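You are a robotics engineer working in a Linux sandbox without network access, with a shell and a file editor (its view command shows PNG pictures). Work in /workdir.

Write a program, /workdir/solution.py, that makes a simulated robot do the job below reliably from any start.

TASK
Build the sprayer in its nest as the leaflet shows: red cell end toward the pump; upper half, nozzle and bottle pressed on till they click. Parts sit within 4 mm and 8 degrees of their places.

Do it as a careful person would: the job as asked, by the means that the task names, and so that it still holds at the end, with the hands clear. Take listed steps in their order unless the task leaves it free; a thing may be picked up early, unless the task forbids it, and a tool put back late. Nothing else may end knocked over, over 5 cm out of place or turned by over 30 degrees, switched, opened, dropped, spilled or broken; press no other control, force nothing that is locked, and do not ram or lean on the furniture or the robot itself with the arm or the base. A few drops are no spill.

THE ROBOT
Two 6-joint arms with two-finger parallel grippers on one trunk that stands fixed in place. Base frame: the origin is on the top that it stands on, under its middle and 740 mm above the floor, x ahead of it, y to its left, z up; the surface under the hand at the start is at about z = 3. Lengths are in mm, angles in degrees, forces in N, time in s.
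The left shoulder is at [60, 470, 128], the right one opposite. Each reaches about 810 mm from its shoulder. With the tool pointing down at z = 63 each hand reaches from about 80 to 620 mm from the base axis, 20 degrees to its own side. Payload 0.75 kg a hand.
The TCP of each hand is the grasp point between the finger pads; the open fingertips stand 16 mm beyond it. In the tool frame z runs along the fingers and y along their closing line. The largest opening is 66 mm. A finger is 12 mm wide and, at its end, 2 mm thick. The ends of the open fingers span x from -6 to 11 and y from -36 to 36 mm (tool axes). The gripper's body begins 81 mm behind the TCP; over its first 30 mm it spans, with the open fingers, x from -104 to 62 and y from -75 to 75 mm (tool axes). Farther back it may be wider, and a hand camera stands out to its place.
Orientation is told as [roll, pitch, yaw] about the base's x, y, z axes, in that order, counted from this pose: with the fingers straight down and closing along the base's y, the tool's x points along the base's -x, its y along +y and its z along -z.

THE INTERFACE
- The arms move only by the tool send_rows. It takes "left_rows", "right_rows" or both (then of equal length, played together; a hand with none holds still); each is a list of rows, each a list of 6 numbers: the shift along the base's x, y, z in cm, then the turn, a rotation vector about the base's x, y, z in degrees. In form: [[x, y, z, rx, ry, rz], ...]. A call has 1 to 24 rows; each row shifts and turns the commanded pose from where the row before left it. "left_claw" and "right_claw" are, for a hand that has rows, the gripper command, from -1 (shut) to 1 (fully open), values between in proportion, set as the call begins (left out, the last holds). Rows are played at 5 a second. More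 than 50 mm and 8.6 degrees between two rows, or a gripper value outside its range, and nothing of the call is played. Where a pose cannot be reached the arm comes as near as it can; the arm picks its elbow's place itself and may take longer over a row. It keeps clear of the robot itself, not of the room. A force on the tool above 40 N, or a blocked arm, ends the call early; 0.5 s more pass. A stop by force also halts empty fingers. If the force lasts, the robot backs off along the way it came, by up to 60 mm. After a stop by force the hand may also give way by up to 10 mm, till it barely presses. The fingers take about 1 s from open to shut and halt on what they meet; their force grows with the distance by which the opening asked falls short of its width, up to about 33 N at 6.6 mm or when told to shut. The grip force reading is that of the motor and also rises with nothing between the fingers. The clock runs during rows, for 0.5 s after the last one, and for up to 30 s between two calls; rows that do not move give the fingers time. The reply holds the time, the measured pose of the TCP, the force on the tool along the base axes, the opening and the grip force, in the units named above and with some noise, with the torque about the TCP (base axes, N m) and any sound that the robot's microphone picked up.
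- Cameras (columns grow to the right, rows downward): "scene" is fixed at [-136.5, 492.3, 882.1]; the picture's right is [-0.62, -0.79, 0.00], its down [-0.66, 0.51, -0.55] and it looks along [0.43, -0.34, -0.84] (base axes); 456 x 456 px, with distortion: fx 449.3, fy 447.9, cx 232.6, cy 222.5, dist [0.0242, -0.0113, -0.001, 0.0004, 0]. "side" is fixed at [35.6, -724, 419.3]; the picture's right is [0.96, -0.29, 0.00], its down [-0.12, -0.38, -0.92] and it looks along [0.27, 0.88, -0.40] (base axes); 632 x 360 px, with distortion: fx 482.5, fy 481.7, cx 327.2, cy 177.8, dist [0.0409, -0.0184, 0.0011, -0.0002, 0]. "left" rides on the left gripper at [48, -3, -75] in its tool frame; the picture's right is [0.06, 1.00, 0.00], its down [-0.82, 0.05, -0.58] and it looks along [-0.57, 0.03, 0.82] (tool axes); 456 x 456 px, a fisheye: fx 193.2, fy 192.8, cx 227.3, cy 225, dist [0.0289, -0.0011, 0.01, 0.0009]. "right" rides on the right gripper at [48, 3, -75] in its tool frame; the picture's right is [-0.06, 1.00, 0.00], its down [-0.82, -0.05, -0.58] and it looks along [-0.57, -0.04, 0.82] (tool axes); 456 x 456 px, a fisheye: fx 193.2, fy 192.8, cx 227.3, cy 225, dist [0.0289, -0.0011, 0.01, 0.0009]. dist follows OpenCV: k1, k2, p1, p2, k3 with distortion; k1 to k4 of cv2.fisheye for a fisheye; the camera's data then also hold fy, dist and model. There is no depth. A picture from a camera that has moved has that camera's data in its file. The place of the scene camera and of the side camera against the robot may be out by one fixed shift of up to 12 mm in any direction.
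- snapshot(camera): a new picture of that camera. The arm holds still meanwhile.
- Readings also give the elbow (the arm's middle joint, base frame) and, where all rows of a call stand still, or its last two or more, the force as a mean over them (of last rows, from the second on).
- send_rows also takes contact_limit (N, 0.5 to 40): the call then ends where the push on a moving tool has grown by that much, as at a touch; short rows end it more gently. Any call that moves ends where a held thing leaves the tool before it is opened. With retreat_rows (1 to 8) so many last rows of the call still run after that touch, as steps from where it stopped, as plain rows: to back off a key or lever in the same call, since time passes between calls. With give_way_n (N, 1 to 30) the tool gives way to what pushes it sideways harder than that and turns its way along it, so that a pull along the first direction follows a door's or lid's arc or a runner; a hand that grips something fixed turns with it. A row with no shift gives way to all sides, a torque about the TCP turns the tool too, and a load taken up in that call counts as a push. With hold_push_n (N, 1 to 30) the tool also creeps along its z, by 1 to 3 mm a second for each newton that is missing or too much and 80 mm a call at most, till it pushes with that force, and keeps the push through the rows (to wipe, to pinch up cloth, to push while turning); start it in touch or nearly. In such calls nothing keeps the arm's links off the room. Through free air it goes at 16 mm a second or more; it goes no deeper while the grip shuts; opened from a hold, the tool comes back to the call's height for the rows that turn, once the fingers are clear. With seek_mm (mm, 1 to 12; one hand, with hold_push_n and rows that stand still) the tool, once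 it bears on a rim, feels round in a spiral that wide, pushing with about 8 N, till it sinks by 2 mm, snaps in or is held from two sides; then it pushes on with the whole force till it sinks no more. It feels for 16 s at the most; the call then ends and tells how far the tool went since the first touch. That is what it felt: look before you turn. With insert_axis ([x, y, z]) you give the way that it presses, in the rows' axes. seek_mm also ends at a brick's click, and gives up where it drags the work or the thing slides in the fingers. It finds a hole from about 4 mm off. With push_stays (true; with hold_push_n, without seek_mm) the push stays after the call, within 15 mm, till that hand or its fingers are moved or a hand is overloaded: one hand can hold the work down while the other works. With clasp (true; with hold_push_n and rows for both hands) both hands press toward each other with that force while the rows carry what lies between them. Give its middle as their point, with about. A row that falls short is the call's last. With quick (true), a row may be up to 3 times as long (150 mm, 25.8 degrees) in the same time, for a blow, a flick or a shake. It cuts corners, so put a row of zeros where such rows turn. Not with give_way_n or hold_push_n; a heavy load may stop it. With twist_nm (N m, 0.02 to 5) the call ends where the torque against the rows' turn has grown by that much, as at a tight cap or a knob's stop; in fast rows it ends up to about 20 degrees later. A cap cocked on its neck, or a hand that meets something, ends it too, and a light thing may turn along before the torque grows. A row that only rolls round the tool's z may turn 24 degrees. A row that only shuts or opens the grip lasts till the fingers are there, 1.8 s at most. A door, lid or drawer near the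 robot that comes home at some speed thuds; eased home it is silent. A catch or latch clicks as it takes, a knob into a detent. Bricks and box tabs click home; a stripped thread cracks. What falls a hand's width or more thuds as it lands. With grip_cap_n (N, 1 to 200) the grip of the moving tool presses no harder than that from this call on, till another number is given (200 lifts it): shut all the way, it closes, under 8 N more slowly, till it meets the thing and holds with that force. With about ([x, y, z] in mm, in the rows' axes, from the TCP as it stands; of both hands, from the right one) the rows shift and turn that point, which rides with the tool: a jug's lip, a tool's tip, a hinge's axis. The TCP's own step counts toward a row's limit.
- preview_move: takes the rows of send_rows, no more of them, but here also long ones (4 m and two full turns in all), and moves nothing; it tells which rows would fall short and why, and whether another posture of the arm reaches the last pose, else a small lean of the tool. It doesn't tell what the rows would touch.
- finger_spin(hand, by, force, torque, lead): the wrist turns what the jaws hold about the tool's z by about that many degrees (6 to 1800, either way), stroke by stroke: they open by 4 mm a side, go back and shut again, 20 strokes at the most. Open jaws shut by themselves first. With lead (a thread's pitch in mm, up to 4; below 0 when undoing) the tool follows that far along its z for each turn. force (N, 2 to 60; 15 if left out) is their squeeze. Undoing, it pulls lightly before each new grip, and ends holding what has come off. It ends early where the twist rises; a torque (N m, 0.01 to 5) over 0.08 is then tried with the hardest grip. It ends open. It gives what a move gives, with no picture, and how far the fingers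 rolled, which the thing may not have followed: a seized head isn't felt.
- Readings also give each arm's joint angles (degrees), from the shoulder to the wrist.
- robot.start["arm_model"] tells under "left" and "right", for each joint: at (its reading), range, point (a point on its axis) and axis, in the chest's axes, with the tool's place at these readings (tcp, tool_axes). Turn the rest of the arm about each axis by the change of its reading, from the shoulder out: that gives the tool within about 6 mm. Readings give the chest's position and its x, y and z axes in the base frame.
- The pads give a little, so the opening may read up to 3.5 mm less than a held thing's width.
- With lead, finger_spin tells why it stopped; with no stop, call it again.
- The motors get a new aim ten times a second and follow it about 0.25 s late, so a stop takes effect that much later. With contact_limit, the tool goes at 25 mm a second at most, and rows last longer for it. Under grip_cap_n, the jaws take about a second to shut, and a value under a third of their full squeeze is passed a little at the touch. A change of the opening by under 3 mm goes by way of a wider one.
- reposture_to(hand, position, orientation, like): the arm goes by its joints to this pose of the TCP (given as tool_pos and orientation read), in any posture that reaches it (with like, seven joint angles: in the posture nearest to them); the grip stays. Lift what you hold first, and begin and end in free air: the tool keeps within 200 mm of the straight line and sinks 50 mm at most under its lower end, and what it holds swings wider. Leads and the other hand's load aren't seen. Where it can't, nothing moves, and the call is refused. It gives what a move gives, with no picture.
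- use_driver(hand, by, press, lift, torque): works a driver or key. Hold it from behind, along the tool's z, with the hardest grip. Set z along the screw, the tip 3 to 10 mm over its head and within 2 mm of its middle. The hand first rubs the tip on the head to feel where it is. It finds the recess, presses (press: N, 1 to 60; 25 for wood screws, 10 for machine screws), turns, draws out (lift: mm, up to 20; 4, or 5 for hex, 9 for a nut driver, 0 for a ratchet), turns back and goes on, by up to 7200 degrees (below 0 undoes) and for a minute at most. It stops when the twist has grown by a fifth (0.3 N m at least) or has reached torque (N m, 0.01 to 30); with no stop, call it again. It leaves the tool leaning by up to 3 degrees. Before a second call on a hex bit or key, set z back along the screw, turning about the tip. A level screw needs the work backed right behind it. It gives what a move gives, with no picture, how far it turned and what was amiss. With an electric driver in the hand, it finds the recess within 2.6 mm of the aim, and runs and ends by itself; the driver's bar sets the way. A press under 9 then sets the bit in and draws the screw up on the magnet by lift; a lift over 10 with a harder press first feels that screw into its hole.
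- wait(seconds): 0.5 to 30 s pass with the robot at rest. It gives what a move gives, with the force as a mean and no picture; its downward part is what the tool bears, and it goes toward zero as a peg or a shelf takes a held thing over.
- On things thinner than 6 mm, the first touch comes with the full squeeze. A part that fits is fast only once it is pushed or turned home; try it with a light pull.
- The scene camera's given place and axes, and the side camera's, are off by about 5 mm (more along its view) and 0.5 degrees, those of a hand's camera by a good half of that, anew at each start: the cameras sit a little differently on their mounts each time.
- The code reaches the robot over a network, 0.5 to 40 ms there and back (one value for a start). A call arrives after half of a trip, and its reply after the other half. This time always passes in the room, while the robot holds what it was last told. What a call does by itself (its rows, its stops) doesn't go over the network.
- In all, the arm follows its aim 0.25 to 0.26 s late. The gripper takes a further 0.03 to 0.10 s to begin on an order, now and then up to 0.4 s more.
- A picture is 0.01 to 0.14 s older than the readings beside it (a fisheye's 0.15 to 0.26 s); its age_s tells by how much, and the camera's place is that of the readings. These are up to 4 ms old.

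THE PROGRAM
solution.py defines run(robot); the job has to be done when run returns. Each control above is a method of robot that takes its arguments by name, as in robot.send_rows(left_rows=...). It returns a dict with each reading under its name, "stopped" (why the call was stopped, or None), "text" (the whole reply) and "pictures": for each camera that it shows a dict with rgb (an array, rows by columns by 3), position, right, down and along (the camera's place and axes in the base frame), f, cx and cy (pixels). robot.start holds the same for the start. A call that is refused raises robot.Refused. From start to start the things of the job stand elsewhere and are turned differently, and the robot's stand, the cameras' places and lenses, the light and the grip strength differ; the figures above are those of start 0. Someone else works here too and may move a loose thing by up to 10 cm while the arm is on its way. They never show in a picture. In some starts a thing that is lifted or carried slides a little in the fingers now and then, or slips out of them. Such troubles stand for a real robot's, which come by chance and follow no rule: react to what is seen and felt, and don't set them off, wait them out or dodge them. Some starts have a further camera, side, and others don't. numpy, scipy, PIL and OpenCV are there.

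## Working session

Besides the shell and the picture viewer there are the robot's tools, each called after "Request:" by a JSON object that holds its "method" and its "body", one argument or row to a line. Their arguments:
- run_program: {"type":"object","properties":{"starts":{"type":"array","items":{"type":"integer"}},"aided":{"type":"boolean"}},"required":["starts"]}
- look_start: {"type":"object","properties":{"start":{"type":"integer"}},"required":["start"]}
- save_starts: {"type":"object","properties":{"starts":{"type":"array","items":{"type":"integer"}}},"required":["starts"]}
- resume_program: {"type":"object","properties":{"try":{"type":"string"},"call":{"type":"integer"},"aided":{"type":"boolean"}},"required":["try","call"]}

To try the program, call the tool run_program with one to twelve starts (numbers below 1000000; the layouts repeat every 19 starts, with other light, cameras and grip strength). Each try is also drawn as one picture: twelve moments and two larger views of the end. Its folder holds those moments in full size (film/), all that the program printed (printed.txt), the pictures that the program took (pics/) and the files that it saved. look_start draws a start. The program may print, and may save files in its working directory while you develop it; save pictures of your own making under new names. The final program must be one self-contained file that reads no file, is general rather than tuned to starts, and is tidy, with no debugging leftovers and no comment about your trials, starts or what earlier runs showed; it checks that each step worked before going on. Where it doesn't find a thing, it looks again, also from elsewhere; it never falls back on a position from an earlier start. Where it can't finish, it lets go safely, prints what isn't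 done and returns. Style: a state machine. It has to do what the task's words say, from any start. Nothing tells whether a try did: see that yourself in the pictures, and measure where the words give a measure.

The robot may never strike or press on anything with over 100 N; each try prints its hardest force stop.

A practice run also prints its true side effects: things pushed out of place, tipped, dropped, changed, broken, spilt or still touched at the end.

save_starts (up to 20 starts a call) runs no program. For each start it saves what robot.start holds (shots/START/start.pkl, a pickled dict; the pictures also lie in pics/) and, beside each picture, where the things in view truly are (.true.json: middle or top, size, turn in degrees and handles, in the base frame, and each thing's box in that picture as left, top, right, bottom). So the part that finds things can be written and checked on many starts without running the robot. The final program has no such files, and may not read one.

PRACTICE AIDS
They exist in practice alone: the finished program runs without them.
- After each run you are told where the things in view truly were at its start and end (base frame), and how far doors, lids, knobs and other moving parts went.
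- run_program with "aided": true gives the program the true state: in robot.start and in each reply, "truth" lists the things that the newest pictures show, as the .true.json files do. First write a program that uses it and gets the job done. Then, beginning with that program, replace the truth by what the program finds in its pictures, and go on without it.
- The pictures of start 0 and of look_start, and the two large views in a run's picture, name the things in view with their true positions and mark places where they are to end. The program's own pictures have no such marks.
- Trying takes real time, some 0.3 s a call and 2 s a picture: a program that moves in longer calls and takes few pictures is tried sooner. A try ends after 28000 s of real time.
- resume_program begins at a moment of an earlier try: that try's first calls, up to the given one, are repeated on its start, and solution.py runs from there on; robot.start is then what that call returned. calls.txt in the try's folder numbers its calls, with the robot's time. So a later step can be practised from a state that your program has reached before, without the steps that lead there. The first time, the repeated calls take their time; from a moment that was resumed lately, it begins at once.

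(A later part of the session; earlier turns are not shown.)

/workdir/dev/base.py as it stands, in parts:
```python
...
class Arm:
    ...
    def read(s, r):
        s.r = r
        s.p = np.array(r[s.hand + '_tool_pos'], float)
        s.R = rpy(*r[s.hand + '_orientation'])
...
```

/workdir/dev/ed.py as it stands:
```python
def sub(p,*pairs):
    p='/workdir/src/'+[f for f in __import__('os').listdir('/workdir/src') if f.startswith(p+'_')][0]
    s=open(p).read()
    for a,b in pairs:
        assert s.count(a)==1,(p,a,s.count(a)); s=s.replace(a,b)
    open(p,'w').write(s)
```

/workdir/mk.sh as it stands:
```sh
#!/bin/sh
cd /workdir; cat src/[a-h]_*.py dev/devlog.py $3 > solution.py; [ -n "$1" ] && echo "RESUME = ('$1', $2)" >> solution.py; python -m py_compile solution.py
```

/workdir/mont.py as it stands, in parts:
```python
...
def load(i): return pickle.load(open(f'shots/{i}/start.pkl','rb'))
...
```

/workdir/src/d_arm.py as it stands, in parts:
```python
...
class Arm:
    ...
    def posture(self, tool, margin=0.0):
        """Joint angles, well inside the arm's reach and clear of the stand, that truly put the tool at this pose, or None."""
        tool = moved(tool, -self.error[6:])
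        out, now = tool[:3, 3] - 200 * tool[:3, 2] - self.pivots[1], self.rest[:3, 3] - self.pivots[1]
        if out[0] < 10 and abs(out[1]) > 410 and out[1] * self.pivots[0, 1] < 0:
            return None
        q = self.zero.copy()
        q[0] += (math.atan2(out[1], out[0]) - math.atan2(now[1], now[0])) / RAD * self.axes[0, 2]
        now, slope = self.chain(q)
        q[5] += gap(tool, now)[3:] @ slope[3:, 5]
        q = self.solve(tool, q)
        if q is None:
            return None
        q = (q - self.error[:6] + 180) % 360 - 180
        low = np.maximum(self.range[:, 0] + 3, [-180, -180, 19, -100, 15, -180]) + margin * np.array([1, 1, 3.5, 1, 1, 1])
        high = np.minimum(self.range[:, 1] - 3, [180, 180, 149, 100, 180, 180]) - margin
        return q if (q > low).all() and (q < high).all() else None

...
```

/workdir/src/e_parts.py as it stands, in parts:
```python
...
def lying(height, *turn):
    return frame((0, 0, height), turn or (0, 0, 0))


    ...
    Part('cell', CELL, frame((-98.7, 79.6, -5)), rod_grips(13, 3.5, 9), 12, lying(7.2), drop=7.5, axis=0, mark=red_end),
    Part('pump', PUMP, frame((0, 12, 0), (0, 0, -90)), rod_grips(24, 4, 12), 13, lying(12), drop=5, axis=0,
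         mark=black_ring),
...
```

Request:
{"method": "resume_program", "body": {
  "try": "051_start85",
  "call": 159,
  "aided": true
}}

```text
start 85: the program ran to its end; ended at 256 s after 12 calls; force stops 0; side effects: none; picture: runs/053_start85/film.png
truly, at the start (base frame, mm): lower housing half middle [21.0, 251.0, 8.0], turned -69.0 degrees; sprayer pump middle [149.0, -106.0, 15.0], turned 28.0 degrees; purple battery cell middle [120.0, 7.0, 15.0], turned 76.0 degrees; flanged bottle collar middle [80.0, -211.0, 20.0], turned -90.0 degrees; black-keyed switch panel middle [245.0, -174.0, 23.0], turned 0.0 degrees; muzzle plate middle [245.0, -251.0, 23.0], turned 0.0 degrees; upper housing half middle [351.0, 405.0, 10.0], turned -139.0 degrees; spray nozzle middle [184.0, -277.0, 15.0], turned 0.0 degrees; sprayer bottle middle [89.0, -272.0, 24.0], turned -90.0 degrees; sprayer leaflet middle [424.0, -98.0, 133.0], turned -90.0 degrees
truly, at the end (base frame, mm): lower housing half middle [135.0, 30.0, 18.0], turned -90.0 degrees; sprayer pump middle [231.0, 192.0, 12.0], turned -89.0 degrees; purple battery cell middle [93.0, 110.0, 23.0], turned -90.0 degrees; flanged bottle collar middle [80.0, -211.0, 20.0], turned -90.0 degrees; black-keyed switch panel middle [245.0, -174.0, 23.0], turned 0.0 degrees; muzzle plate middle [245.0, -251.0, 23.0], turned 0.0 degrees; upper housing half middle [351.0, 405.0, 10.0], turned -139.0 degrees; spray nozzle middle [184.0, -277.0, 15.0], turned 0.0 degrees; sprayer bottle middle [89.0, -272.0, 24.0], turned -90.0 degrees; sprayer leaflet middle [424.0, -98.0, 133.0], turned -90.0 degrees
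```

```bash
cd /workdir && python - <<'E'
exec(open('dev/ed.py').read())
sub('d',("[180, 180, 149, 100, 180, 180]","[180, 180, 150, 100, 180, 180]"))
sub('e',("lying(12), drop=5,","lying(12), drop=5.5,"))
E
./mk.sh && cp -r src src_054
```

```text
(no output)
```

Request:
{"method": "run_program", "body": {
  "starts": [90,91,92,93,94,95,96,98,101,102,104,106],
  "aided": true
}}

```text
start 90: the program ran to its end; ended at 969 s after 679 calls; force stops 0; side effects: none; picture: runs/054_start90/film.png
truly, at the start (base frame, mm): lower housing half middle [219.0, 317.0, 8.0], turned -98.0 degrees; sprayer pump middle [267.0, -96.0, 20.0], turned -116.0 degrees; purple battery cell middle [181.0, -362.0, 7.0], turned -112.0 degrees; flanged bottle collar middle [180.0, -211.0, 20.0], turned -90.0 degrees; black-keyed switch panel middle [345.0, -175.0, 23.0], turned 0.0 degrees; muzzle plate middle [345.0, -251.0, 23.0], turned 0.0 degrees; upper housing half middle [468.0, 330.0, 10.0], turned 22.0 degrees; spray nozzle middle [284.0, -277.0, 15.0], turned 0.0 degrees; sprayer bottle middle [189.0, -272.0, 24.0], turned -90.0 degrees; sprayer leaflet middle [498.0, -26.0, 133.0], turned -87.0 degrees
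truly, at the end (base frame, mm): lower housing half middle [234.0, 29.0, 18.0], turned -90.0 degrees; sprayer pump middle [294.0, 27.0, 28.0], turned -90.0 degrees; purple battery cell middle [194.0, 109.0, 23.0], turned -90.0 degrees; flanged bottle collar middle [268.0, -29.0, 28.0], turned -89.0 degrees; black-keyed switch panel middle [292.0, 123.0, 28.0], turned 1.0 degrees; muzzle plate middle [295.0, -70.0, 28.0], turned 0.0 degrees; upper housing half middle [234.0, 28.0, 40.0], turned -89.0 degrees; spray nozzle middle [295.0, -79.0, 27.0], turned -1.0 degrees; sprayer bottle middle [199.0, -41.0, 26.0], turned -86.0 degrees; sprayer leaflet middle [498.0, -26.0, 133.0], turned -87.0 degrees
truly, parts that move: door lever turns from 0 (shut) to 40 (open) degrees: -0 at the start, -0 to -0 on the way, -0 at the end
Setback: the lower half has swung in the fingers
Setback: the left arm was stopped: stopped in row 11 (left hand): the held thing left the tool; the commanded pose is now the measured one
Setback: a latch has come undone
Setback: a latch has come undone
Setback: a latch has come undone
Setback: a latch has come undone
Setback: a latch has come undone
Setback: a latch has come undone
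Setback: a latch has come undone
Setback: a latch has come undone
Setback: a latch has come undone
Not done: bottle

start 91: the program ran to its end; ended at 710 s after 528 calls; force stops 0; side effects: none; picture: runs/054_start91/film.png
truly, at the start (base frame, mm): lower housing half middle [141.0, 260.0, 8.0], turned -71.0 degrees; sprayer pump middle [200.0, -77.0, 20.0], turned 127.0 degrees; purple battery cell middle [267.0, -357.0, 7.0], turned -45.0 degrees; flanged bottle collar middle [180.0, -211.0, 20.0], turned -90.0 degrees; black-keyed switch panel middle [345.0, -174.0, 23.0], turned 0.0 degrees; muzzle plate middle [345.0, -251.0, 23.0], turned 0.0 degrees; upper housing half middle [504.0, 313.0, 10.0], turned 22.0 degrees; spray nozzle middle [284.0, -277.0, 15.0], turned 0.0 degrees; sprayer bottle middle [189.0, -272.0, 24.0], turned -90.0 degrees; sprayer leaflet middle [519.0, -96.0, 133.0], turned -86.0 degrees
truly, at the end (base frame, mm): lower housing half middle [234.0, 31.0, 18.0], turned -89.0 degrees; sprayer pump middle [293.0, 28.0, 28.0], turned -89.0 degrees; purple battery cell middle [194.0, 111.0, 23.0], turned -89.0 degrees; flanged bottle collar middle [267.0, -27.0, 28.0], turned -89.0 degrees; black-keyed switch panel middle [291.0, 125.0, 28.0], turned 1.0 degrees; muzzle plate middle [295.0, -67.0, 28.0], turned 1.0 degrees; upper housing half middle [234.0, 30.0, 38.0], turned -89.0 degrees; spray nozzle middle [295.0, -76.0, 28.0], turned 1.0 degrees; sprayer bottle middle [222.0, -28.0, 27.0], turned -89.0 degrees; sprayer leaflet middle [519.0, -96.0, 133.0], turned -86.0 degrees
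The sprayer is built.

start 92: the program ran to its end; ended at 894 s after 767 calls; force stops 0; side effects: none; picture: runs/054_start92/film.png
truly, at the start (base frame, mm): lower housing half middle [222.0, 252.0, 8.0], turned -76.0 degrees; sprayer pump middle [269.0, -192.0, 18.0], turned 89.0 degrees; purple battery cell middle [344.0, -112.0, 11.0], turned -134.0 degrees; flanged bottle collar middle [180.0, -211.0, 20.0], turned -90.0 degrees; black-keyed switch panel middle [345.0, -175.0, 23.0], turned 0.0 degrees; muzzle plate middle [345.0, -251.0, 23.0], turned 0.0 degrees; upper housing half middle [479.0, 363.0, 10.0], turned 97.0 degrees; spray nozzle middle [284.0, -277.0, 15.0], turned 0.0 degrees; sprayer bottle middle [189.0, -272.0, 24.0], turned -90.0 degrees; sprayer leaflet middle [521.0, -76.0, 133.0], turned -89.0 degrees
truly, at the end (base frame, mm): lower housing half middle [234.0, 31.0, 18.0], turned -89.0 degrees; sprayer pump middle [293.0, 30.0, 28.0], turned -89.0 degrees; purple battery cell middle [193.0, 110.0, 23.0], turned -89.0 degrees; flanged bottle collar middle [267.0, -27.0, 28.0], turned -89.0 degrees; black-keyed switch panel middle [292.0, 125.0, 28.0], turned 1.0 degrees; muzzle plate middle [295.0, -68.0, 28.0], turned 1.0 degrees; upper housing half middle [234.0, 31.0, 38.0], turned -89.0 degrees; spray nozzle middle [295.0, -77.0, 27.0], turned 1.0 degrees; sprayer bottle middle [222.0, -28.0, 27.0], turned -89.0 degrees; sprayer leaflet middle [521.0, -76.0, 133.0], turned -89.0 degrees
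Setback: the muzzle plate does not go down into its groove
Setback: the muzzle plate does not go down into its groove
Setback: the muzzle plate does not go down into its groove
The sprayer is built.

start 93: the program ran to its end; ended at 643 s after 466 calls; force stops 0; side effects: none; picture: runs/054_start93/film.png
truly, at the start (base frame, mm): lower housing half middle [277.0, 322.0, 8.0], turned -112.0 degrees; sprayer pump middle [357.0, 67.0, 20.0], turned 143.0 degrees; purple battery cell middle [440.0, -129.0, 13.0], turned -79.0 degrees; flanged bottle collar middle [280.0, -211.0, 20.0], turned -90.0 degrees; black-keyed switch panel middle [445.0, -175.0, 23.0], turned 0.0 degrees; muzzle plate middle [445.0, -251.0, 23.0], turned 0.0 degrees; upper housing half middle [527.0, 366.0, 10.0], turned -89.0 degrees; spray nozzle middle [384.0, -277.0, 15.0], turned 0.0 degrees; sprayer bottle middle [289.0, -272.0, 24.0], turned -90.0 degrees; sprayer leaflet middle [610.0, -74.0, 133.0], turned -86.0 degrees
truly, at the end (base frame, mm): lower housing half middle [335.0, 31.0, 18.0], turned -90.0 degrees; sprayer pump middle [394.0, 29.0, 28.0], turned -90.0 degrees; purple battery cell middle [296.0, 110.0, 23.0], turned -90.0 degrees; flanged bottle collar middle [368.0, -27.0, 28.0], turned -90.0 degrees; black-keyed switch panel middle [394.0, 124.0, 28.0], turned 0.0 degrees; muzzle plate middle [395.0, -68.0, 28.0], turned 0.0 degrees; upper housing half middle [335.0, 31.0, 38.0], turned -90.0 degrees; spray nozzle middle [395.0, -77.0, 28.0], turned 0.0 degrees; sprayer bottle middle [322.0, -28.0, 27.0], turned -90.0 degrees
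The sprayer is built.

start 94: the program ran to its end; ended at 665 s after 494 calls; force stops 0; side effects: none; picture: runs/054_start94/film.png
truly, at the start (base frame, mm): lower housing half middle [314.0, 220.0, 8.0], turned -117.0 degrees; sprayer pump middle [425.0, -482.0, 12.0], turned -144.0 degrees; purple battery cell middle [218.0, -239.0, 13.0], turned 59.0 degrees; flanged bottle collar middle [280.0, -311.0, 20.0], turned -90.0 degrees; black-keyed switch panel middle [445.0, -274.0, 23.0], turned 0.0 degrees; muzzle plate middle [445.0, -351.0, 23.0], turned 0.0 degrees; upper housing half middle [590.0, 349.0, 10.0], turned -153.0 degrees; spray nozzle middle [385.0, -377.0, 15.0], turned 0.0 degrees; sprayer bottle middle [289.0, -372.0, 24.0], turned -90.0 degrees; sprayer leaflet middle [605.0, -201.0, 133.0], turned -88.0 degrees
truly, at the end (base frame, mm): lower housing half middle [334.0, -69.0, 18.0], turned -89.0 degrees; sprayer pump middle [393.0, -72.0, 28.0], turned -89.0 degrees; purple battery cell middle [294.0, 12.0, 23.0], turned -90.0 degrees; flanged bottle collar middle [367.0, -127.0, 28.0], turned -91.0 degrees; black-keyed switch panel middle [392.0, 26.0, 28.0], turned 1.0 degrees; muzzle plate middle [395.0, -168.0, 28.0], turned 1.0 degrees; upper housing half middle [334.0, -69.0, 38.0], turned -89.0 degrees; spray nozzle middle [395.0, -177.0, 27.0], turned 0.0 degrees; sprayer bottle middle [321.0, -126.0, 27.0], turned -91.0 degrees; sprayer leaflet middle [605.0, -201.0, 133.0], turned -88.0 degrees
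truly, parts that move: door lever turns from 0 (shut) to 40 (open) degrees: -0 at the start, -0 to -0 on the way, -0 at the end
Setback: the left arm was stopped: stopped in row 6 (left hand): the held thing left the tool; the commanded pose is now the measured one
The sprayer is built.

start 95: the program ran to its end; ended at 614 s after 501 calls; force stops 0; side effects: none; picture: runs/054_start95/film.png
truly, at the start (base frame, mm): lower housing half middle [160.0, 267.0, 8.0], turned -68.0 degrees; sprayer pump middle [370.0, -110.0, 12.0], turned -8.0 degrees; purple battery cell middle [309.0, 49.0, 15.0], turned -113.0 degrees; flanged bottle collar middle [230.0, -211.0, 20.0], turned -90.0 degrees; black-keyed switch panel middle [395.0, -174.0, 23.0], turned 0.0 degrees; muzzle plate middle [395.0, -251.0, 23.0], turned 0.0 degrees; upper housing half middle [445.0, 387.0, 10.0], turned -85.0 degrees; spray nozzle middle [334.0, -277.0, 15.0], turned 0.0 degrees; sprayer bottle middle [239.0, -272.0, 24.0], turned -90.0 degrees; sprayer leaflet middle [552.0, -105.0, 133.0], turned -88.0 degrees
truly, at the end (base frame, mm): lower housing half middle [284.0, 31.0, 18.0], turned -90.0 degrees; sprayer pump middle [344.0, 29.0, 28.0], turned -89.0 degrees; purple battery cell middle [244.0, 110.0, 23.0], turned -90.0 degrees; flanged bottle collar middle [318.0, -27.0, 28.0], turned -89.0 degrees; black-keyed switch panel middle [343.0, 125.0, 28.0], turned 0.0 degrees; muzzle plate middle [345.0, -68.0, 28.0], turned 1.0 degrees; upper housing half middle [284.0, 31.0, 38.0], turned -89.0 degrees; spray nozzle middle [345.0, -78.0, 27.0], turned -1.0 degrees; sprayer bottle middle [272.0, -27.0, 27.0], turned -89.0 degrees; sprayer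 leaflet middle [552.0, -105.0, 133.0], turned -88.0 degrees
truly, parts that move: door lever turns from 0 (shut) to 40 (open) degrees: -0 at the start, -0 to -0 on the way, -0 at the end
Setback: the muzzle plate does not go down into its groove
The sprayer is built.

start 96: the program ran to its end; ended at 774 s after 574 calls; force stops 0; side effects: none; picture: runs/054_start96/film.png
truly, at the start (base frame, mm): lower housing half middle [142.0, 186.0, 8.0], turned -64.0 degrees; sprayer pump middle [96.0, -175.0, 12.0], turned 114.0 degrees; purple battery cell middle [303.0, -473.0, 7.0], turned -128.0 degrees; flanged bottle collar middle [230.0, -261.0, 20.0], turned -90.0 degrees; black-keyed switch panel middle [395.0, -225.0, 23.0], turned 0.0 degrees; muzzle plate middle [395.0, -301.0, 23.0], turned 0.0 degrees; upper housing half middle [470.0, 398.0, 10.0], turned 76.0 degrees; spray nozzle middle [334.0, -327.0, 15.0], turned 0.0 degrees; sprayer bottle middle [239.0, -322.0, 24.0], turned -90.0 degrees; sprayer leaflet middle [560.0, -91.0, 133.0], turned -92.0 degrees
truly, at the end (base frame, mm): lower housing half middle [283.0, -20.0, 18.0], turned -89.0 degrees; sprayer pump middle [343.0, -21.0, 28.0], turned -89.0 degrees; purple battery cell middle [243.0, 60.0, 23.0], turned -89.0 degrees; flanged bottle collar middle [317.0, -77.0, 28.0], turned -91.0 degrees; black-keyed switch panel middle [341.0, 74.0, 28.0], turned 1.0 degrees; muzzle plate middle [345.0, -118.0, 28.0], turned 1.0 degrees; upper housing half middle [284.0, -20.0, 38.0], turned -89.0 degrees; spray nozzle middle [345.0, -128.0, 28.0], turned 1.0 degrees; sprayer bottle middle [272.0, -78.0, 27.0], turned -89.0 degrees; sprayer leaflet middle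 [560.0, -91.0, 133.0], turned -92.0 degrees
truly, parts that move: door lever turns from 0 (shut) to 40 (open) degrees: -0 at the start, -0 to -0 on the way, -0 at the end
Setback: the cell is not where it was
Setback: the collar does not lie in the fingers as it should
Setback: the collar does not lie in the fingers as it should
Setback: the collar does not lie in the fingers as it should
Setback: the collar does not lie in the fingers as it should
Setback: the collar does not lie in the fingers as it should
The sprayer is built.

start 98: the program ran to its end; ended at 839 s after 690 calls; force stops 0; side effects: none; picture: runs/054_start98/film.png
truly, at the start (base frame, mm): lower housing half middle [207.0, 248.0, 8.0], turned -96.0 degrees; sprayer pump middle [154.0, -172.0, 18.0], turned 110.0 degrees; purple battery cell middle [276.0, -406.0, 7.0], turned -86.0 degrees; flanged bottle collar middle [130.0, -261.0, 20.0], turned -90.0 degrees; black-keyed switch panel middle [295.0, -225.0, 23.0], turned 0.0 degrees; muzzle plate middle [295.0, -301.0, 23.0], turned 0.0 degrees; upper housing half middle [448.0, 301.0, 10.0], turned 175.0 degrees; spray nozzle middle [234.0, -327.0, 15.0], turned 0.0 degrees; sprayer bottle middle [139.0, -322.0, 24.0], turned -90.0 degrees; sprayer leaflet middle [468.0, -129.0, 133.0], turned -93.0 degrees
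truly, at the end (base frame, mm): lower housing half middle [184.0, -20.0, 18.0], turned -89.0 degrees; sprayer pump middle [243.0, -22.0, 28.0], turned -89.0 degrees; purple battery cell middle [145.0, 60.0, 23.0], turned -93.0 degrees; flanged bottle collar middle [217.0, -78.0, 28.0], turned -89.0 degrees; black-keyed switch panel middle [242.0, 74.0, 28.0], turned 1.0 degrees; muzzle plate middle [244.0, -119.0, 28.0], turned 0.0 degrees; upper housing half middle [183.0, -20.0, 38.0], turned -90.0 degrees; spray nozzle middle [244.0, -128.0, 28.0], turned -170.0 degrees; sprayer bottle middle [171.0, -78.0, 27.0], turned -90.0 degrees; sprayer leaflet middle [468.0, -129.0, 133.0], turned -93.0 degrees
Setback: the muzzle plate does not go down into its groove
Setback: the muzzle plate does not go down into its groove
Setback: the fingers did not close on the nozzle
The sprayer is built.

start 101: the program ran to its end; ended at 672 s after 528 calls; force stops 0; side effects: none; picture: runs/054_start101/film.png
truly, at the start (base frame, mm): lower housing half middle [172.0, 238.0, 8.0], turned -101.0 degrees; sprayer pump middle [142.0, -83.0, 12.0], turned -90.0 degrees; purple battery cell middle [267.0, -75.0, 15.0], turned -67.0 degrees; flanged bottle collar middle [230.0, -261.0, 20.0], turned -90.0 degrees; black-keyed switch panel middle [395.0, -224.0, 23.0], turned 0.0 degrees; muzzle plate middle [395.0, -301.0, 23.0], turned 0.0 degrees; upper housing half middle [493.0, 312.0, 10.0], turned -157.0 degrees; spray nozzle middle [334.0, -327.0, 15.0], turned 0.0 degrees; sprayer bottle middle [239.0, -322.0, 24.0], turned -90.0 degrees; sprayer leaflet middle [577.0, -99.0, 133.0], turned -91.0 degrees
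truly, at the end (base frame, mm): lower housing half middle [284.0, -21.0, 18.0], turned -89.0 degrees; sprayer pump middle [343.0, -22.0, 28.0], turned -89.0 degrees; purple battery cell middle [243.0, 58.0, 23.0], turned -89.0 degrees; flanged bottle collar middle [317.0, -78.0, 28.0], turned -90.0 degrees; black-keyed switch panel middle [342.0, 74.0, 28.0], turned 1.0 degrees; muzzle plate middle [344.0, -119.0, 28.0], turned 1.0 degrees; upper housing half middle [283.0, -21.0, 38.0], turned -90.0 degrees; spray nozzle middle [344.0, -128.0, 27.0], turned -1.0 degrees; sprayer bottle middle [271.0, -78.0, 27.0], turned -90.0 degrees; sprayer leaflet middle [577.0, -99.0, 133.0], turned -91.0 degrees
The sprayer is built.

start 102: the program ran to its end; ended at 613 s after 443 calls; force stops 0; side effects: none; picture: runs/054_start102/film.png
truly, at the start (base frame, mm): lower housing half middle [104.0, 238.0, 8.0], turned -85.0 degrees; sprayer pump middle [311.0, 57.0, 12.0], turned 91.0 degrees; purple battery cell middle [255.0, 95.0, 15.0], turned 41.0 degrees; flanged bottle collar middle [130.0, -261.0, 20.0], turned -90.0 degrees; black-keyed switch panel middle [295.0, -224.0, 23.0], turned 0.0 degrees; muzzle plate middle [295.0, -301.0, 23.0], turned 0.0 degrees; upper housing half middle [420.0, 294.0, 10.0], turned -71.0 degrees; spray nozzle middle [234.0, -327.0, 15.0], turned 0.0 degrees; sprayer bottle middle [139.0, -322.0, 24.0], turned -90.0 degrees; sprayer leaflet middle [455.0, -165.0, 133.0], turned -90.0 degrees
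truly, at the end (base frame, mm): lower housing half middle [184.0, -21.0, 18.0], turned -89.0 degrees; sprayer pump middle [243.0, -24.0, 28.0], turned -89.0 degrees; purple battery cell middle [144.0, 59.0, 23.0], turned -91.0 degrees; flanged bottle collar middle [217.0, -78.0, 28.0], turned -91.0 degrees; black-keyed switch panel middle [242.0, 73.0, 28.0], turned 1.0 degrees; muzzle plate middle [245.0, -119.0, 28.0], turned 1.0 degrees; upper housing half middle [184.0, -21.0, 38.0], turned -89.0 degrees; spray nozzle middle [245.0, -129.0, 28.0], turned -1.0 degrees; sprayer bottle middle [171.0, -78.0, 27.0], turned -91.0 degrees; sprayer leaflet middle [455.0, -165.0, 133.0], turned -90.0 degrees
Setback: the upper half is not where it was
Setback: the fingers did not close on the nozzle
The sprayer is built.

start 104: the program ran to its end; ended at 747 s after 546 calls; force stops 0; side effects: none; picture: runs/054_start104/film.png
truly, at the start (base frame, mm): lower housing half middle [21.0, 251.0, 8.0], turned -69.0 degrees; sprayer pump middle [149.0, -106.0, 15.0], turned 28.0 degrees; purple battery cell middle [120.0, 7.0, 15.0], turned 76.0 degrees; flanged bottle collar middle [80.0, -211.0, 20.0], turned -90.0 degrees; black-keyed switch panel middle [245.0, -174.0, 23.0], turned 0.0 degrees; muzzle plate middle [245.0, -251.0, 23.0], turned 0.0 degrees; upper housing half middle [351.0, 405.0, 10.0], turned -139.0 degrees; spray nozzle middle [184.0, -277.0, 15.0], turned 0.0 degrees; sprayer bottle middle [89.0, -272.0, 24.0], turned -90.0 degrees; sprayer leaflet middle [424.0, -98.0, 133.0], turned -90.0 degrees
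truly, at the end (base frame, mm): lower housing half middle [134.0, 31.0, 18.0], turned -89.0 degrees; sprayer pump middle [193.0, 30.0, 28.0], turned -89.0 degrees; purple battery cell middle [92.0, 111.0, 23.0], turned -89.0 degrees; flanged bottle collar middle [167.0, -26.0, 28.0], turned -89.0 degrees; black-keyed switch panel middle [191.0, 126.0, 28.0], turned 1.0 degrees; muzzle plate middle [195.0, -67.0, 28.0], turned 1.0 degrees; upper housing half middle [134.0, 31.0, 38.0], turned -89.0 degrees; spray nozzle middle [195.0, -76.0, 28.0], turned 0.0 degrees; sprayer bottle middle [122.0, -27.0, 27.0], turned -89.0 degrees; sprayer leaflet middle [424.0, -98.0, 133.0], turned -90.0 degrees
truly, parts that move: door lever turns from 0 (shut) to 40 (open) degrees: -0 at the start, -0 to -0 on the way, -0 at the end
Setback: the fingers did not close on the cell
Setback: the lower half has swung in the fingers
Setback: the fingers did not close on the nozzle
The sprayer is built.

start 106: the program ran to its end; ended at 680 s after 489 calls; force stops 0; side effects: none; picture: runs/054_start106/film.png
truly, at the start (base frame, mm): lower housing half middle [259.0, 277.0, 8.0], turned -96.0 degrees; sprayer pump middle [360.0, -369.0, 12.0], turned 90.0 degrees; purple battery cell middle [286.0, -7.0, 15.0], turned 163.0 degrees; flanged bottle collar middle [230.0, -211.0, 20.0], turned -90.0 degrees; black-keyed switch panel middle [395.0, -175.0, 23.0], turned 0.0 degrees; muzzle plate middle [395.0, -251.0, 23.0], turned 0.0 degrees; upper housing half middle [544.0, 235.0, 10.0], turned 91.0 degrees; spray nozzle middle [334.0, -277.0, 15.0], turned 0.0 degrees; sprayer bottle middle [239.0, -272.0, 24.0], turned -90.0 degrees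; sprayer leaflet middle [557.0, -107.0, 133.0], turned -91.0 degrees
truly, at the end (base frame, mm): lower housing half middle [284.0, 29.0, 18.0], turned -89.0 degrees; sprayer pump middle [343.0, 28.0, 28.0], turned -89.0 degrees; purple battery cell middle [243.0, 108.0, 23.0], turned -89.0 degrees; flanged bottle collar middle [317.0, -28.0, 28.0], turned -90.0 degrees; black-keyed switch panel middle [342.0, 123.0, 28.0], turned 1.0 degrees; muzzle plate middle [345.0, -69.0, 28.0], turned 1.0 degrees; upper housing half middle [284.0, 29.0, 38.0], turned -89.0 degrees; spray nozzle middle [345.0, -78.0, 28.0], turned 0.0 degrees; sprayer bottle middle [271.0, -28.0, 27.0], turned -90.0 degrees; sprayer leaflet middle [557.0, -107.0, 133.0], turned -91.0 degrees
The sprayer is built.
```

```bash
cd /workdir; grep -v "guess\|plan " runs/054_start90/dbg.txt | awk '/STATE close/{p=1} p' | cut -c1-150 | head -150
```

```text
STATE close upper half call 421
   look 425 r nest 0.85/0.26 lower half 0.58/0.47 upper half 0.84/0.57
   widened lower half 0 [0.07 0.32] [0.88 0.35]
   look 428 r nest 0.91/0.23 lower half 0.88/0.35 upper half 0.92/0.56
   settle 1 [-0.1 -0.4 -0.8 -0.5 -0.   0.1]
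   look 431 r nest 0.97/0.20 lower half 0.90/0.36 upper half 1.00/0.50
   settle 6 [ 0.5 -0.3  1.6  0.1 -0.1  0.1]
   HEARD snap 1
   touch 4.3 F 0.8 8.5 lag 1.3
STATE release upper half call 442
STATE check upper half call 446
STATE press upper half call 446
   look 450 l nest 0.85/0.17 lower half 0.48/0.55
   settle 0 [ 1.  -0.1 -1.9 -0.1  0.1  0.1]
   touch 8.1 F 2.4 20.01 lag 2.1
STATE choose upper half call 461
STATE fetch nozzle call 461
   look 464 r nest 0.98/0.24 nozzle 1.00/1.00
   look 466 r nest 0.93/0.13 nozzle 1.00/1.00
   settle 2 [ 0.9  0.8  1.2  0.9 -0.2 -0. ]
   settle 1 [ 0.4 -0.1  0.6 -0.3 -0.3 -0.1]
   gripped nozzle 16.7 [ 0.2  0.4 -0.6 -0.3 -0.3 -0. ]
   look 474 r nest 0.92/0.26 nozzle 0.85/0.60
STATE push nozzle call 474
   look 476 r nest 1.00/0.32 lower half 0.66/0.44 nozzle 0.85/0.62
   look 478 r nest 1.00/0.30 lower half 0.62/0.38 nozzle 0.97/0.57
   settle 2 [ 0.4 -0.   0.5  0.7 -0.2  0. ]
   look 482 r nest 0.99/0.29 lower half 0.64/0.37 nozzle 0.97/0.59
   settle 3 [ 0.2  0.2 -0.3  0.3 -0.3 -0.5]
   offset nozzle [ -0.3 -19.3   0.6  -0.3   0.    0.5] T [294, -96, 31] 0 92 [21, 41]
   push [  1.1 -15.6   0.7   0.3  -0.    0.3] [-1.3 -2.5  1.5]
   push [ -1.3 -13.2  -1.5  -0.2   0.    0.2] [-3.3 -4.   0.6]
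   push [ -0.4 -10.4  -0.7  -0.2   0.    0.2] [-2.9 -4.7  0.1]
   push [ 0.5 -7.3  0.   0.1 -0.  -0.4] [-2.6 -4.6  1.2]
   push [ 1.  -4.9 -0.1 -0.2 -0.  -0.2] [-3.  -6.  -0.2]
   push [ 1.1 -2.8 -0.8 -0.4  0.  -0. ] [-3.6 -7.9  0.5]
   push [ 1.5 -1.9 -1.  -0.5  0.  -0.1] [-4.5 -9.3  2. ]
   push [ 1.7 -0.7 -1.4 -0.5  0.  -0.3] [ -5.2 -10.6   3.5]
   push [ 1.3  1.4 -1.2 -0.4  0.  -0.3] [-4.  -9.8  2.9]
   HEARD snap 2
   push [ 1.5  2.7 -1.3 -0.3  0.  -0.4] [ -4.6 -10.5   3. ]
STATE release nozzle call 495
STATE check nozzle call 499
STATE choose nozzle call 499
STATE fetch bottle call 499
   look 502 r nest 0.94/0.49 bottle 1.00/1.00
   look 504 r nest 0.99/0.47 bottle 1.00/1.00
   settle 0 [-0.4  0.  -1.6 -0.5  0.3  0. ]
   settle 1 [-0.3 -0.8  0.4  0.   0.4  0.3]
   gripped bottle 34.5 [ 0.1  0.1 -0.3 -0.4  0.5 -0.4]
   look 510 r nest 0.95/0.37 bottle 0.99/0.82
STATE push bottle call 510
   look 512 r nest 0.92/0.26 lower half 0.55/0.48 bottle 0.92/0.83
   look 514 r nest 0.95/0.21 lower half 0.45/0.40 bottle 0.92/0.83
   settle 0 [-0.  -0.1  0.4  0.4  0.   0.1]
   look 516 r nest 0.95/0.19 lower half 0.57/0.36 bottle 0.99/0.82
   settle 6 [-0.   0.5  0.5  0.6 -0.5  0.2]
   offset bottle [-23.1  -0.6  -0.2  -0.    0.5  -0.2] T [198, -29, 26] -89 90 [7, 45]
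   push [-20.2   0.2  -0.5  -0.    0.    0.1] [ 1.6  7.3 -0.7]
   push [-17.6  -0.1  -0.5  -0.    0.1   0.3] [-2.5 -5.6  1.2]
   push [-17.1   0.3  -0.6  -0.    0.2   0.4] [-3.4 -7.2  2.4]
   push [-16.8   0.5  -0.6  -0.    0.2   0.5] [-3.3 -4.7  3.3]
   push [-16.3   1.5  -0.3  -0.    0.3   0. ] [-6.4 -7.7  3.7]
   push [-16.1   1.7  -0.2  -0.    0.2   0.1] [-8.  -7.3  4.9]
   push [-15.7   2.7  -0.3  -0.    0.6  -0.1] [-11.3 -11.    7.2]
   HEARD snap 3
   look 531 r nest 0.95/0.13 lower half 0.59/0.35 bottle 1.00/0.68
   HEARD pop, pop 1
   settle 9 [ 0.1  0.  -0.4 -0.5 -1.6 -0.1]
   offset bottle [-23.3   0.1   0.6   0.    1.6   0.1] T [196, -30, 27] -88 89 [7, 47]
   push [-15.6  -1.6   0.   -0.    0.   -0.2] [-2.3 -5.5  1.8]
SETBACK a latch has come undone
STATE recover bottle call 541
STATE push bottle call 546
   look 548 r nest 0.92/0.24 lower half 0.59/0.49 bottle 0.95/0.82
   look 550 r nest 0.95/0.20 lower half 0.46/0.41 bottle 0.95/0.82
   settle 2 [-0.2  0.4  0.5  0.3 -0.3 -0. ]
   look 554 r nest 0.95/0.18 lower half 0.57/0.36 bottle 0.99/0.82
   settle 3 [ 0.2  0.1  0.  -0.  -0.2  0.1]
   offset bottle [-23.2  -0.1   0.3   0.    0.2  -0.1] T [199, -33, 27] -89 90 [9, 46]
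   push [-19.8  -0.8  -0.2  -0.    0.2  -0.1] [-2.  -5.7  0.4]
SETBACK a latch has come undone
STATE recover bottle call 558
STATE push bottle call 562
   look 564 r nest 0.90/0.25 lower half 0.61/0.49 bottle 0.90/0.82
   look 566 r nest 0.92/0.19 lower half 0.43/0.40 bottle 0.99/0.82
   settle 1 [-0.2  1.   0.3  0.3  0.2  0.1]
   look 569 r nest 0.92/0.19 lower half 0.37/0.36 bottle 1.00/0.82
   settle 0 [-0.1 -0.1 -0.5  0.1  0.3  0. ]
   offset bottle [-22.9   0.1   0.8  -0.   -0.3  -0. ] T [200, -33, 28] -88 91 [9, 47]
   push [-20.4   0.4  -0.6   0.    0.1  -0. ] [-2.  -6.1  0.6]
SETBACK a latch has come undone
STATE recover bottle call 570
STATE push bottle call 574
   look 576 r nest 0.94/0.25 lower half 0.60/0.48 bottle 0.95/0.82
   look 578 r nest 0.92/0.21 lower half 0.43/0.44 bottle 0.95/0.82
   settle 0 [-0.2  0.1 -2.9  0.   0.1  0.1]
   look 580 r nest 0.95/0.19 lower half 0.45/0.37 bottle 0.99/0.82
   settle 5 [-0.4 -0.3 -0.1  0.4  0.3  0.1]
   offset bottle [-22.5   0.2   0.4  -0.   -0.2  -0.1] T [201, -32, 28] -88 90 [9, 47]
   push [-19.6  -0.6   0.9  -0.   -0.1  -0.1] [ 1.4  5.  -1.8]
SETBACK a latch has come undone
STATE recover bottle call 586
STATE push bottle call 590
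   look 592 r nest 0.98/0.25 lower half 0.61/0.48 bottle 0.94/0.82
   look 594 r nest 0.91/0.19 lower half 0.35/0.44 bottle 0.99/0.82
   settle 0 [-0.3  0.3 -0.9  0.1  0.   0.1]
   look 596 r nest 0.93/0.19 lower half 0.38/0.36 bottle 1.00/0.82
   settle 5 [ 0.1 -0.1  0.4  0.1  0.8 -0.2]
   offset bottle [-23.    0.1  -0.1  -0.   -0.8   0.2] T [200, -33, 26] -88 90 [8, 45]
   push [-20.8  -0.2  -0.4  -0.   -0.   -0.1] [-1.8 -6.   0.1]
SETBACK a latch has come undone
STATE recover bottle call 602
STATE push bottle call 606
   look 608 r nest 0.94/0.25 lower half 0.58/0.50 bottle 0.86/0.82
   look 610 r nest 0.90/0.20 lower half 0.39/0.45 bottle 0.94/0.83
   settle 1 [-0.1  0.7  0.4  0.7 -0.5 -0.1]
   look 613 r nest 0.93/0.18 lower half 0.31/0.34 bottle 0.99/0.83
   settle 1 [ 0.3 -0.   0.1  0.2 -0.   0.1]
   offset bottle [-23.3   0.    0.2  -0.    0.   -0.1] T [200, -33, 27] -88 90 [5, 49]
   push [-19.4   0.5   0.2  -0.    0.1   0.1] [-2.3 -6.7  0.1]
SETBACK a latch has come undone
STATE recover bottle call 615
STATE push bottle call 619
   look 621 r nest 0.93/0.25 lower half 0.67/0.49 bottle 0.86/0.83
   look 623 r nest 1.00/0.20 lower half 0.28/0.43 bottle 0.93/0.83
   settle 2 [ 0.4 -0.1  0.9  0.1 -0.1 -0.1]
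   look 627 r nest 0.88/0.19 lower half 0.49/0.38 bottle 0.98/0.84
   settle 1 [0.3 0.  0.1 0.2 0.8 0.7]
   offset bottle [-23.2  -0.1   0.2  -0.   -0.8  -0.7] T [200, -33, 27] -89 91 [4, 49]
   push [-20.1   1.1   0.6   0.   -0.2   0.5] [-2.1 -6.   0.1]
SETBACK a latch has come undone
STATE recover bottle call 629
STATE push bottle call 633
   look 635 r nest 0.91/0.25 lower half 0.62/0.49 bottle 0.86/0.84
   look 637 r nest 0.96/0.21 lower half 0.61/0.44 bottle 0.96/0.84
   settle 2 [ 0.3  0.2  2.1  0.3 -0.9  0.2]
   look 641 r nest 0.89/0.20 lower half 0.53/0.38 bottle 0.98/0.84
   settle 5 [0.4 0.7 0.2 0.7 0.3 0.2]
   offset bottle [-23.3  -0.8   0.1  -0.   -0.2  -0.2] T [199, -33, 28] -88 90 [6, 49]
   push [-20.    0.2   0.5   0.   -0.1  -0.2] [ 2.1  7.7 -2.1]
SETBACK a latch has come undone
STATE recover bottle call 647
STATE push bottle call 651
   widened bottle 0 [0.74 0.84] [0.95 0.84]
   look 653 r nest 0.95/0.27 lower half 0.66/0.51 bottle 0.95/0.84
   look 655 r nest 0.95/0.22 lower half 0.49/0.44 bottle 0.96/0.84
   settle 2 [-0.   0.5  0.6  0.5  0.4 -0.2]
   look 659 r nest 0.88/0.19 lower half 0.52/0.39 bottle 1.00/0.84
   settle 3 [ 0.1 -0.6 -0.2 -0.  -0.2  0.2]
```

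```bash
cd /workdir && cat > /tmp/tr2.py <<'E'
import sys,pickle,glob,numpy as np
np.set_printoptions(precision=1,suppress=True,linewidth=220)
L=pickle.load(open(glob.glob(f'/workdir/runs/{sys.argv[1]}*')[0]+'/log.pkl','rb'))
for i in range(int(sys.argv[2]),int(sys.argv[3])):
    n,kw,r=L[i]
    T={t['name']:t for t in r.get('truth',[])}
    tt=' '.join('%s %s %s %s'%(w,[int(c) for c in T[k]['centre']],int(T[k]['yaw']),T[k]['tilt']) for w in sys.argv[4:] for k in T if w in k)
    if n!='send_rows': print(i,n,tt); continue
    s='left' if 'left_rows' in kw else 'right'; R=np.array(kw[s+'_rows']); 
    print(i,s[0],len(R),np.array(r[s+'_tool_pos']),np.array(r[s+'_orientation']),'F',np.array(r[s+'_wrist_force']),r[s+'_opening'],tt,r.get('heard') or '')
E
python /tmp/tr2.py 054_start90 512 545 lower upper "sprayer bottle" collar | cut -c1-250; python /tmp/tr2.py 054_start90 440 462 lower upper | cut -c1-200
```

```text
512 snapshot lower [234, 32, 18] -89 0 upper [234, 32, 38] -89 0 sprayer bottle [193, -29, 54] -90 90 collar [268, -25, 28] -89 90
513 r 4 [194.8 -20.5  43.5] [ 0.3 -2.7  3. ] F [-0.6  0.7  2.5] 34.5 lower [234, 32, 18] -89 0 upper [234, 32, 38] -89 0 sprayer bottle [198, -28, 34] -89 90 collar [268, -25, 28] -89 90 
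514 snapshot lower [234, 32, 18] -89 0 upper [234, 32, 38] -89 0 sprayer bottle [198, -28, 34] -89 90 collar [268, -25, 28] -89 90
515 r 5 [194.7 -20.2  35.5] [ 0.6 -2.7  3.2] F [-0.3  1.1  6.7] 34.5 lower [234, 32, 18] -89 0 upper [234, 32, 38] -89 0 sprayer bottle [198, -28, 26] -88 90 collar [268, -25, 28] -89 90 
516 snapshot lower [234, 32, 18] -89 0 upper [234, 32, 38] -89 0 sprayer bottle [198, -28, 26] -88 90 collar [268, -25, 28] -89 90
517 r 2 [194.9 -20.4  35.1] [ 0.7 -2.4  3. ] F [0.3 0.1 4.6] 34.5 lower [234, 32, 18] -89 0 upper [234, 32, 38] -89 0 sprayer bottle [198, -28, 26] -89 90 collar [268, -25, 28] -89 90 
518 r 2 [194.7 -21.   35.2] [ 0.3 -2.3  3.5] F [-1.1 -4.6  1.7] 34.5 lower [234, 32, 18] -89 0 upper [234, 32, 38] -89 0 sprayer bottle [198, -29, 26] -88 90 collar [268, -25, 28] -89 90 
519 r 2 [195.5 -20.1  35.7] [ 0.4 -2.4  3.1] F [-2.1 -7.2 -0.1] 34.5 lower [234, 32, 18] -89 0 upper [234, 32, 38] -89 0 sprayer bottle [199, -28, 27] -89 90 collar [268, -25, 28] -89 90 
520 r 2 [194.4 -19.7  35.5] [ 0.5 -2.1  2.9] F [-1.7 -4.1 -0.5] 34.5 lower [234, 32, 18] -89 0 upper [234, 32, 38] -89 0 sprayer bottle [198, -27, 27] -89 90 collar [268, -25, 28] -89 90 
521 r 2 [196.5 -21.   35.6] [ 0.2 -2.4  3.1] F [-1.7 -5.4  0.4] 34.5 lower [234, 32, 18] -89 0 upper [234, 32, 38] -89 0 sprayer bottle [200, -29, 26] -89 90 collar [268, -25, 28] -89 90 
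522 r 2 [194.9 -21.   35.4] [ 0.1 -2.   2.9] F [-0.4 -5.  -0.4] 34.5 lower [234, 32, 18] -89 0 upper [234, 32, 38] -89 0 sprayer bottle [198, -29, 26] -89 90 collar [268, -25, 28] -89 90 
523 r 3 [197.6 -20.2  35.2] [ 0.7 -2.4  3.1] F [ 2.5  9.1 -1.2] 34.5 lower [234, 32, 18] -89 0 upper [234, 32, 38] -89 0 sprayer bottle [201, -28, 26] -88 90 collar [268, -25, 28] -89 90 
524 r 3 [200.3 -20.5  35.2] [ 0.6 -2.4  3.4] F [-2.3 -6.8  1. ] 34.5 lower [234, 32, 18] -89 0 upper [234, 32, 38] -89 0 sprayer bottle [204, -28, 26] -88 90 collar [268, -26, 28] -89 90 
525 r 3 [200.8 -20.1  35. ] [ 0.6 -2.3  3.5] F [-3.2 -6.2  1.5] 34.5 lower [234, 32, 18] -89 0 upper [234, 32, 38] -89 0 sprayer bottle [204, -28, 26] -88 90 collar [268, -25, 27] -89 90 
526 r 4 [201.1 -19.9  35. ] [ 0.7 -2.3  3.6] F [-4.2 -4.9  3.4] 34.5 lower [234, 32, 18] -89 0 upper [234, 32, 38] -89 0 sprayer bottle [204, -27, 26] -88 90 collar [268, -25, 27] -89 90 
527 r 4 [201.6 -18.9  35.3] [ 0.5 -2.2  3.1] F [-5.6 -6.   4.1] 34.5 lower [234, 32, 18] -89 0 upper [234, 32, 38] -89 0 sprayer bottle [205, -26, 26] -88 90 collar [268, -25, 27] -89 90 
528 r 5 [201.8 -18.7  35.4] [ 0.5 -2.2  3.2] F [-6.9 -7.4  3.7] 34.5 lower [234, 32, 18] -89 0 upper [234, 32, 38] -89 0 sprayer bottle [205, -26, 26] -88 90 collar [268, -25, 27] -89 90 
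529 r 5 [202.2 -17.7  35.3] [ 0.4 -1.9  3. ] F [-11.   -9.6   9.1] 34.5 lower [234, 32, 18] -89 0 upper [234, 32, 38] -89 0 sprayer bottle [205, -25, 26] -89 90 collar [268, -25, 28] -89 90 
530 r 5 [215.7 -22.6  36.2] [ 1.4 -3.2  2.5] F [ 5.9 11.8 -3.2] 34.5 lower [232, 29, 18] -90 0 upper [232, 29, 38] -90 0 sprayer bottle [219, -30, 27] -89 91 collar [265, -30, 28] -89 91 snap
531 snapshot lower [232, 29, 18] -90 0 upper [232, 29, 38] -90 0 sprayer bottle [219, -30, 27] -89 91 collar [265, -30, 28] -89 91
532 r 2 [200.9 -24.3  36.7] [ 0.  -2.8  3.2] F [ 2.3  9.5 -1.5] 34.5 lower [232, 29, 18] -90 0 upper [232, 29, 39] -91 0 sprayer bottle [204, -32, 28] -89 91 collar [264, -30, 29] -89 91 pop, pop
533 r 2 [194.7 -22.6  35.7] [ 0.9 -1.   3.1] F [ 3.3  6.6 -1.8] 34.5 lower [232, 29, 18] -90 0 upper [232, 29, 39] -91 0 sprayer bottle [198, -30, 27] -89 89 collar [264, -29, 28] -90 90 
534 r 2 [193.4 -22.2  35.7] [ 1.1 -0.5  3.7] F [ 2.3  5.2 -2.1] 34.5 lower [232, 29, 18] -90 0 upper [232, 29, 39] -91 0 sprayer bottle [196, -30, 27] -88 89 collar [264, -29, 28] -90 90 
535 r 2 [192.8 -23.5  35.9] [ 0.8 -0.4  3.3] F [ 0.6  3.8 -1.5] 34.5 lower [232, 29, 18] -90 0 upper [232, 29, 39] -91 0 sprayer bottle [196, -31, 27] -88 89 collar [264, -29, 28] -90 90 
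536 r 2 [192.8 -23.4  36. ] [ 0.8 -0.4  3.3] F [ 0.3 -0.1 -1.2] 34.5 lower [232, 29, 18] -90 0 upper [232, 29, 39] -91 0 sprayer bottle [196, -31, 27] -88 89 collar [264, -29, 28] -90 90 
537 r 2 [193.4 -21.6  36.3] [ 1.3 -0.6  3.2] F [ 0.1  0.9 -1.6] 34.5 lower [232, 29, 18] -90 0 upper [232, 29, 39] -91 0 sprayer bottle [196, -29, 27] -89 89 collar [264, -29, 28] -90 90 
538 r 2 [193.3 -21.7  35.7] [ 1.3 -0.6  3.2] F [2.  6.9 0.1] 34.5 lower [232, 29, 18] -90 0 upper [232, 29, 39] -91 0 sprayer bottle [196, -30, 27] -89 89 collar [264, -29, 28] -90 90 
539 r 2 [193.3 -23.8  35.6] [ 0.9 -0.5  3.3] F [ 0.5  2.7 -1.9] 34.5 lower [232, 29, 18] -90 0 upper [232, 29, 39] -91 0 sprayer bottle [196, -31, 27] -88 89 collar [264, -29, 28] -90 90 
540 r 2 [193.  -22.6  35.7] [ 1.2 -0.5  3.3] F [ 1.2  6.5 -1.3] 34.5 lower [232, 29, 18] -90 0 upper [232, 29, 39] -91 0 sprayer bottle [196, -30, 27] -88 89 collar [264, -29, 28] -90 90 
541 r 4 [200.5 -23.9  35.2] [ 0.6 -2.   3. ] F [-3.1 -4.8  2.8] 34.5 lower [234, 29, 18] -90 0 upper [234, 29, 39] -90 0 sprayer bottle [204, -32, 26] -89 90 collar [268, -29, 28] -89 91 
542 l 3 [253.9 386.4 175.2] [ 4.3 -2.8 -5.3] F [-0.3  0.4  0.2] 0.0 lower [234, 29, 18] -90 0 upper [234, 29, 39] -90 0 sprayer bottle [204, -32, 26] -89 90 collar [268, -29, 28] -89 91 
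543 r 3 [200.8 -23.7  35.3] [ 0.6 -2.1  3. ] F [-2.5 -5.1  0.8] 34.5 lower [234, 29, 18] -90 0 upper [234, 29, 39] -90 0 sprayer bottle [204, -31, 26] -89 90 collar [268, -29, 28] -89 91 
544 r 4 [199.1 -23.4  35.5] [ 0.7 -2.   2.5] F [ 2.8  8.9 -1.6] 34.5 lower [234, 29, 18] -90 0 upper [234, 29, 39] -90 0 sprayer bottle [202, -31, 27] -89 90 collar [268, -29, 28] -89 90 
440 l 3 [231.6  99.4  47.6] [  2.1  -6.8 -10.3] F [-0.1  2.3  3.5] 34.6 lower [233, 30, 18] -90 0 upper [233, 30, 40] -89 1 
441 l 3 [232.   99.5  46.5] [  2.3  -6.8 -10.3] F [-2.5  3.5  5.4] 34.6 lower [233, 30, 18] -90 0 upper [233, 30, 39] -89 0 snap
442 l 3 [232.   99.4  46.5] [  2.3  -6.7 -10.3] F [-0.8  3.2  9.4] 34.6 lower [233, 30, 18] -90 0 upper [233, 30, 39] -89 0 
443 l 2 [231.8  99.8  46.6] [  2.4  -6.6 -10.7] F [ 0.3  0.4 -0.5] 34.6 lower [233, 30, 18] -90 0 upper [233, 30, 39] -90 0 
444 l 7 [231.2  99.8  46.4] [  2.3  -6.5 -10.3] F [0.6 0.  0.6] 43.7 lower [233, 30, 18] -90 0 upper [233, 30, 38] -90 0 
445 l 3 [230.4  99.7  58.8] [  2.6  -6.5 -10.2] F [ 0.1  0.3 -4.2] 43.7 lower [233, 30, 18] -90 0 upper [233, 30, 38] -90 0 
446 l 6 [229.1 100.1  84.8] [  2.7  -6.6 -10. ] F [ 1.  -1.1 -3.6] 65.6 lower [233, 30, 18] -90 0 upper [233, 30, 38] -90 0 
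447 r 11 [ 259.1 -373.6  175.2] [-0.7 -2.6  2.3] F [3.8 1.9 1.4] 65.9 lower [233, 30, 18] -90 0 upper [233, 30, 38] -90 0 
448 l 6 [262.2  63.9  80.1] [ 2.4 -4.2 -5.8] F [-0.7  2.3  1.9] 0.0 lower [233, 30, 18] -90 0 upper [233, 30, 38] -90 0 
449 l 4 [262.2  64.   79.9] [ 2.5 -4.1 -5.8] F [-0.9  1.4  1.3] 0.0 lower [233, 30, 18] -90 0 upper [233, 30, 38] -90 0 
450 snapshot lower [233, 30, 18] -90 0 upper [233, 30, 38] -90 0
451 l 5 [260.1  63.4  65. ] [ 1.9 -4.7 -6.7] F [ 1.  -0.8  2.8] 0.0 lower [233, 30, 18] -90 0 upper [233, 30, 38] -90 0 
452 l 3 [259.9  63.9  62. ] [ 1.9 -4.7 -6.8] F [-0.2 -0.6  1.6] 0.0 lower [233, 30, 18] -90 0 upper [233, 30, 38] -90 0 
453 l 3 [259.3  64.8  57.7] [ 2.5 -4.4 -6.8] F [-1.3  4.  -0.2] 0.0 lower [233, 30, 18] -90 0 upper [233, 30, 38] -90 0 
454 l 3 [259.3  65.1  56.9] [ 2.6 -4.3 -6.8] F [-1.6  4.2  5.1] 0.0 lower [233, 30, 18] -90 0 upper [233, 30, 38] -90 0 
455 l 3 [259.3  65.1  56.9] [ 2.6 -4.3 -6.8] F [-2.2  6.7  7.3] 0.0 lower [233, 30, 18] -90 0 upper [233, 30, 38] -90 0 
456 l 3 [259.3  65.   56.9] [ 2.7 -4.3 -6.8] F [-2.6  6.8  8.5] 0.0 lower [233, 30, 18] -90 0 upper [233, 30, 38] -90 0 
457 l 3 [259.4  65.   56.9] [ 2.7 -4.3 -6.8] F [-3.1  7.  11.8] 0.0 lower [233, 30, 18] -90 0 upper [233, 30, 38] -90 0 
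458 l 3 [259.4  64.9  56.8] [ 2.7 -4.2 -6.9] F [-2.9  6.1 13.5] 0.0 lower [233, 30, 18] -90 0 upper [233, 30, 38] -90 0 
459 l 3 [259.4  64.9  56.8] [ 2.7 -4.2 -7. ] F [-3.2  7.1 16.5] 0.0 lower [233, 30, 18] -90 0 upper [233, 30, 38] -90 0 
460 l 3 [259.5  64.8  56.9] [ 3.1 -4.2 -7. ] F [-3.4  6.5 20.8] 0.0 lower [233, 30, 18] -90 0 upper [233, 30, 38] -90 0 
461 l 4 [259.3  65.9  79.5] [ 3.2 -4.3 -6.7] F [ 0.6 -2.  -3.4] 0.0 lower [233, 30, 18] -90 0 upper [233, 30, 38] -90 0 
```

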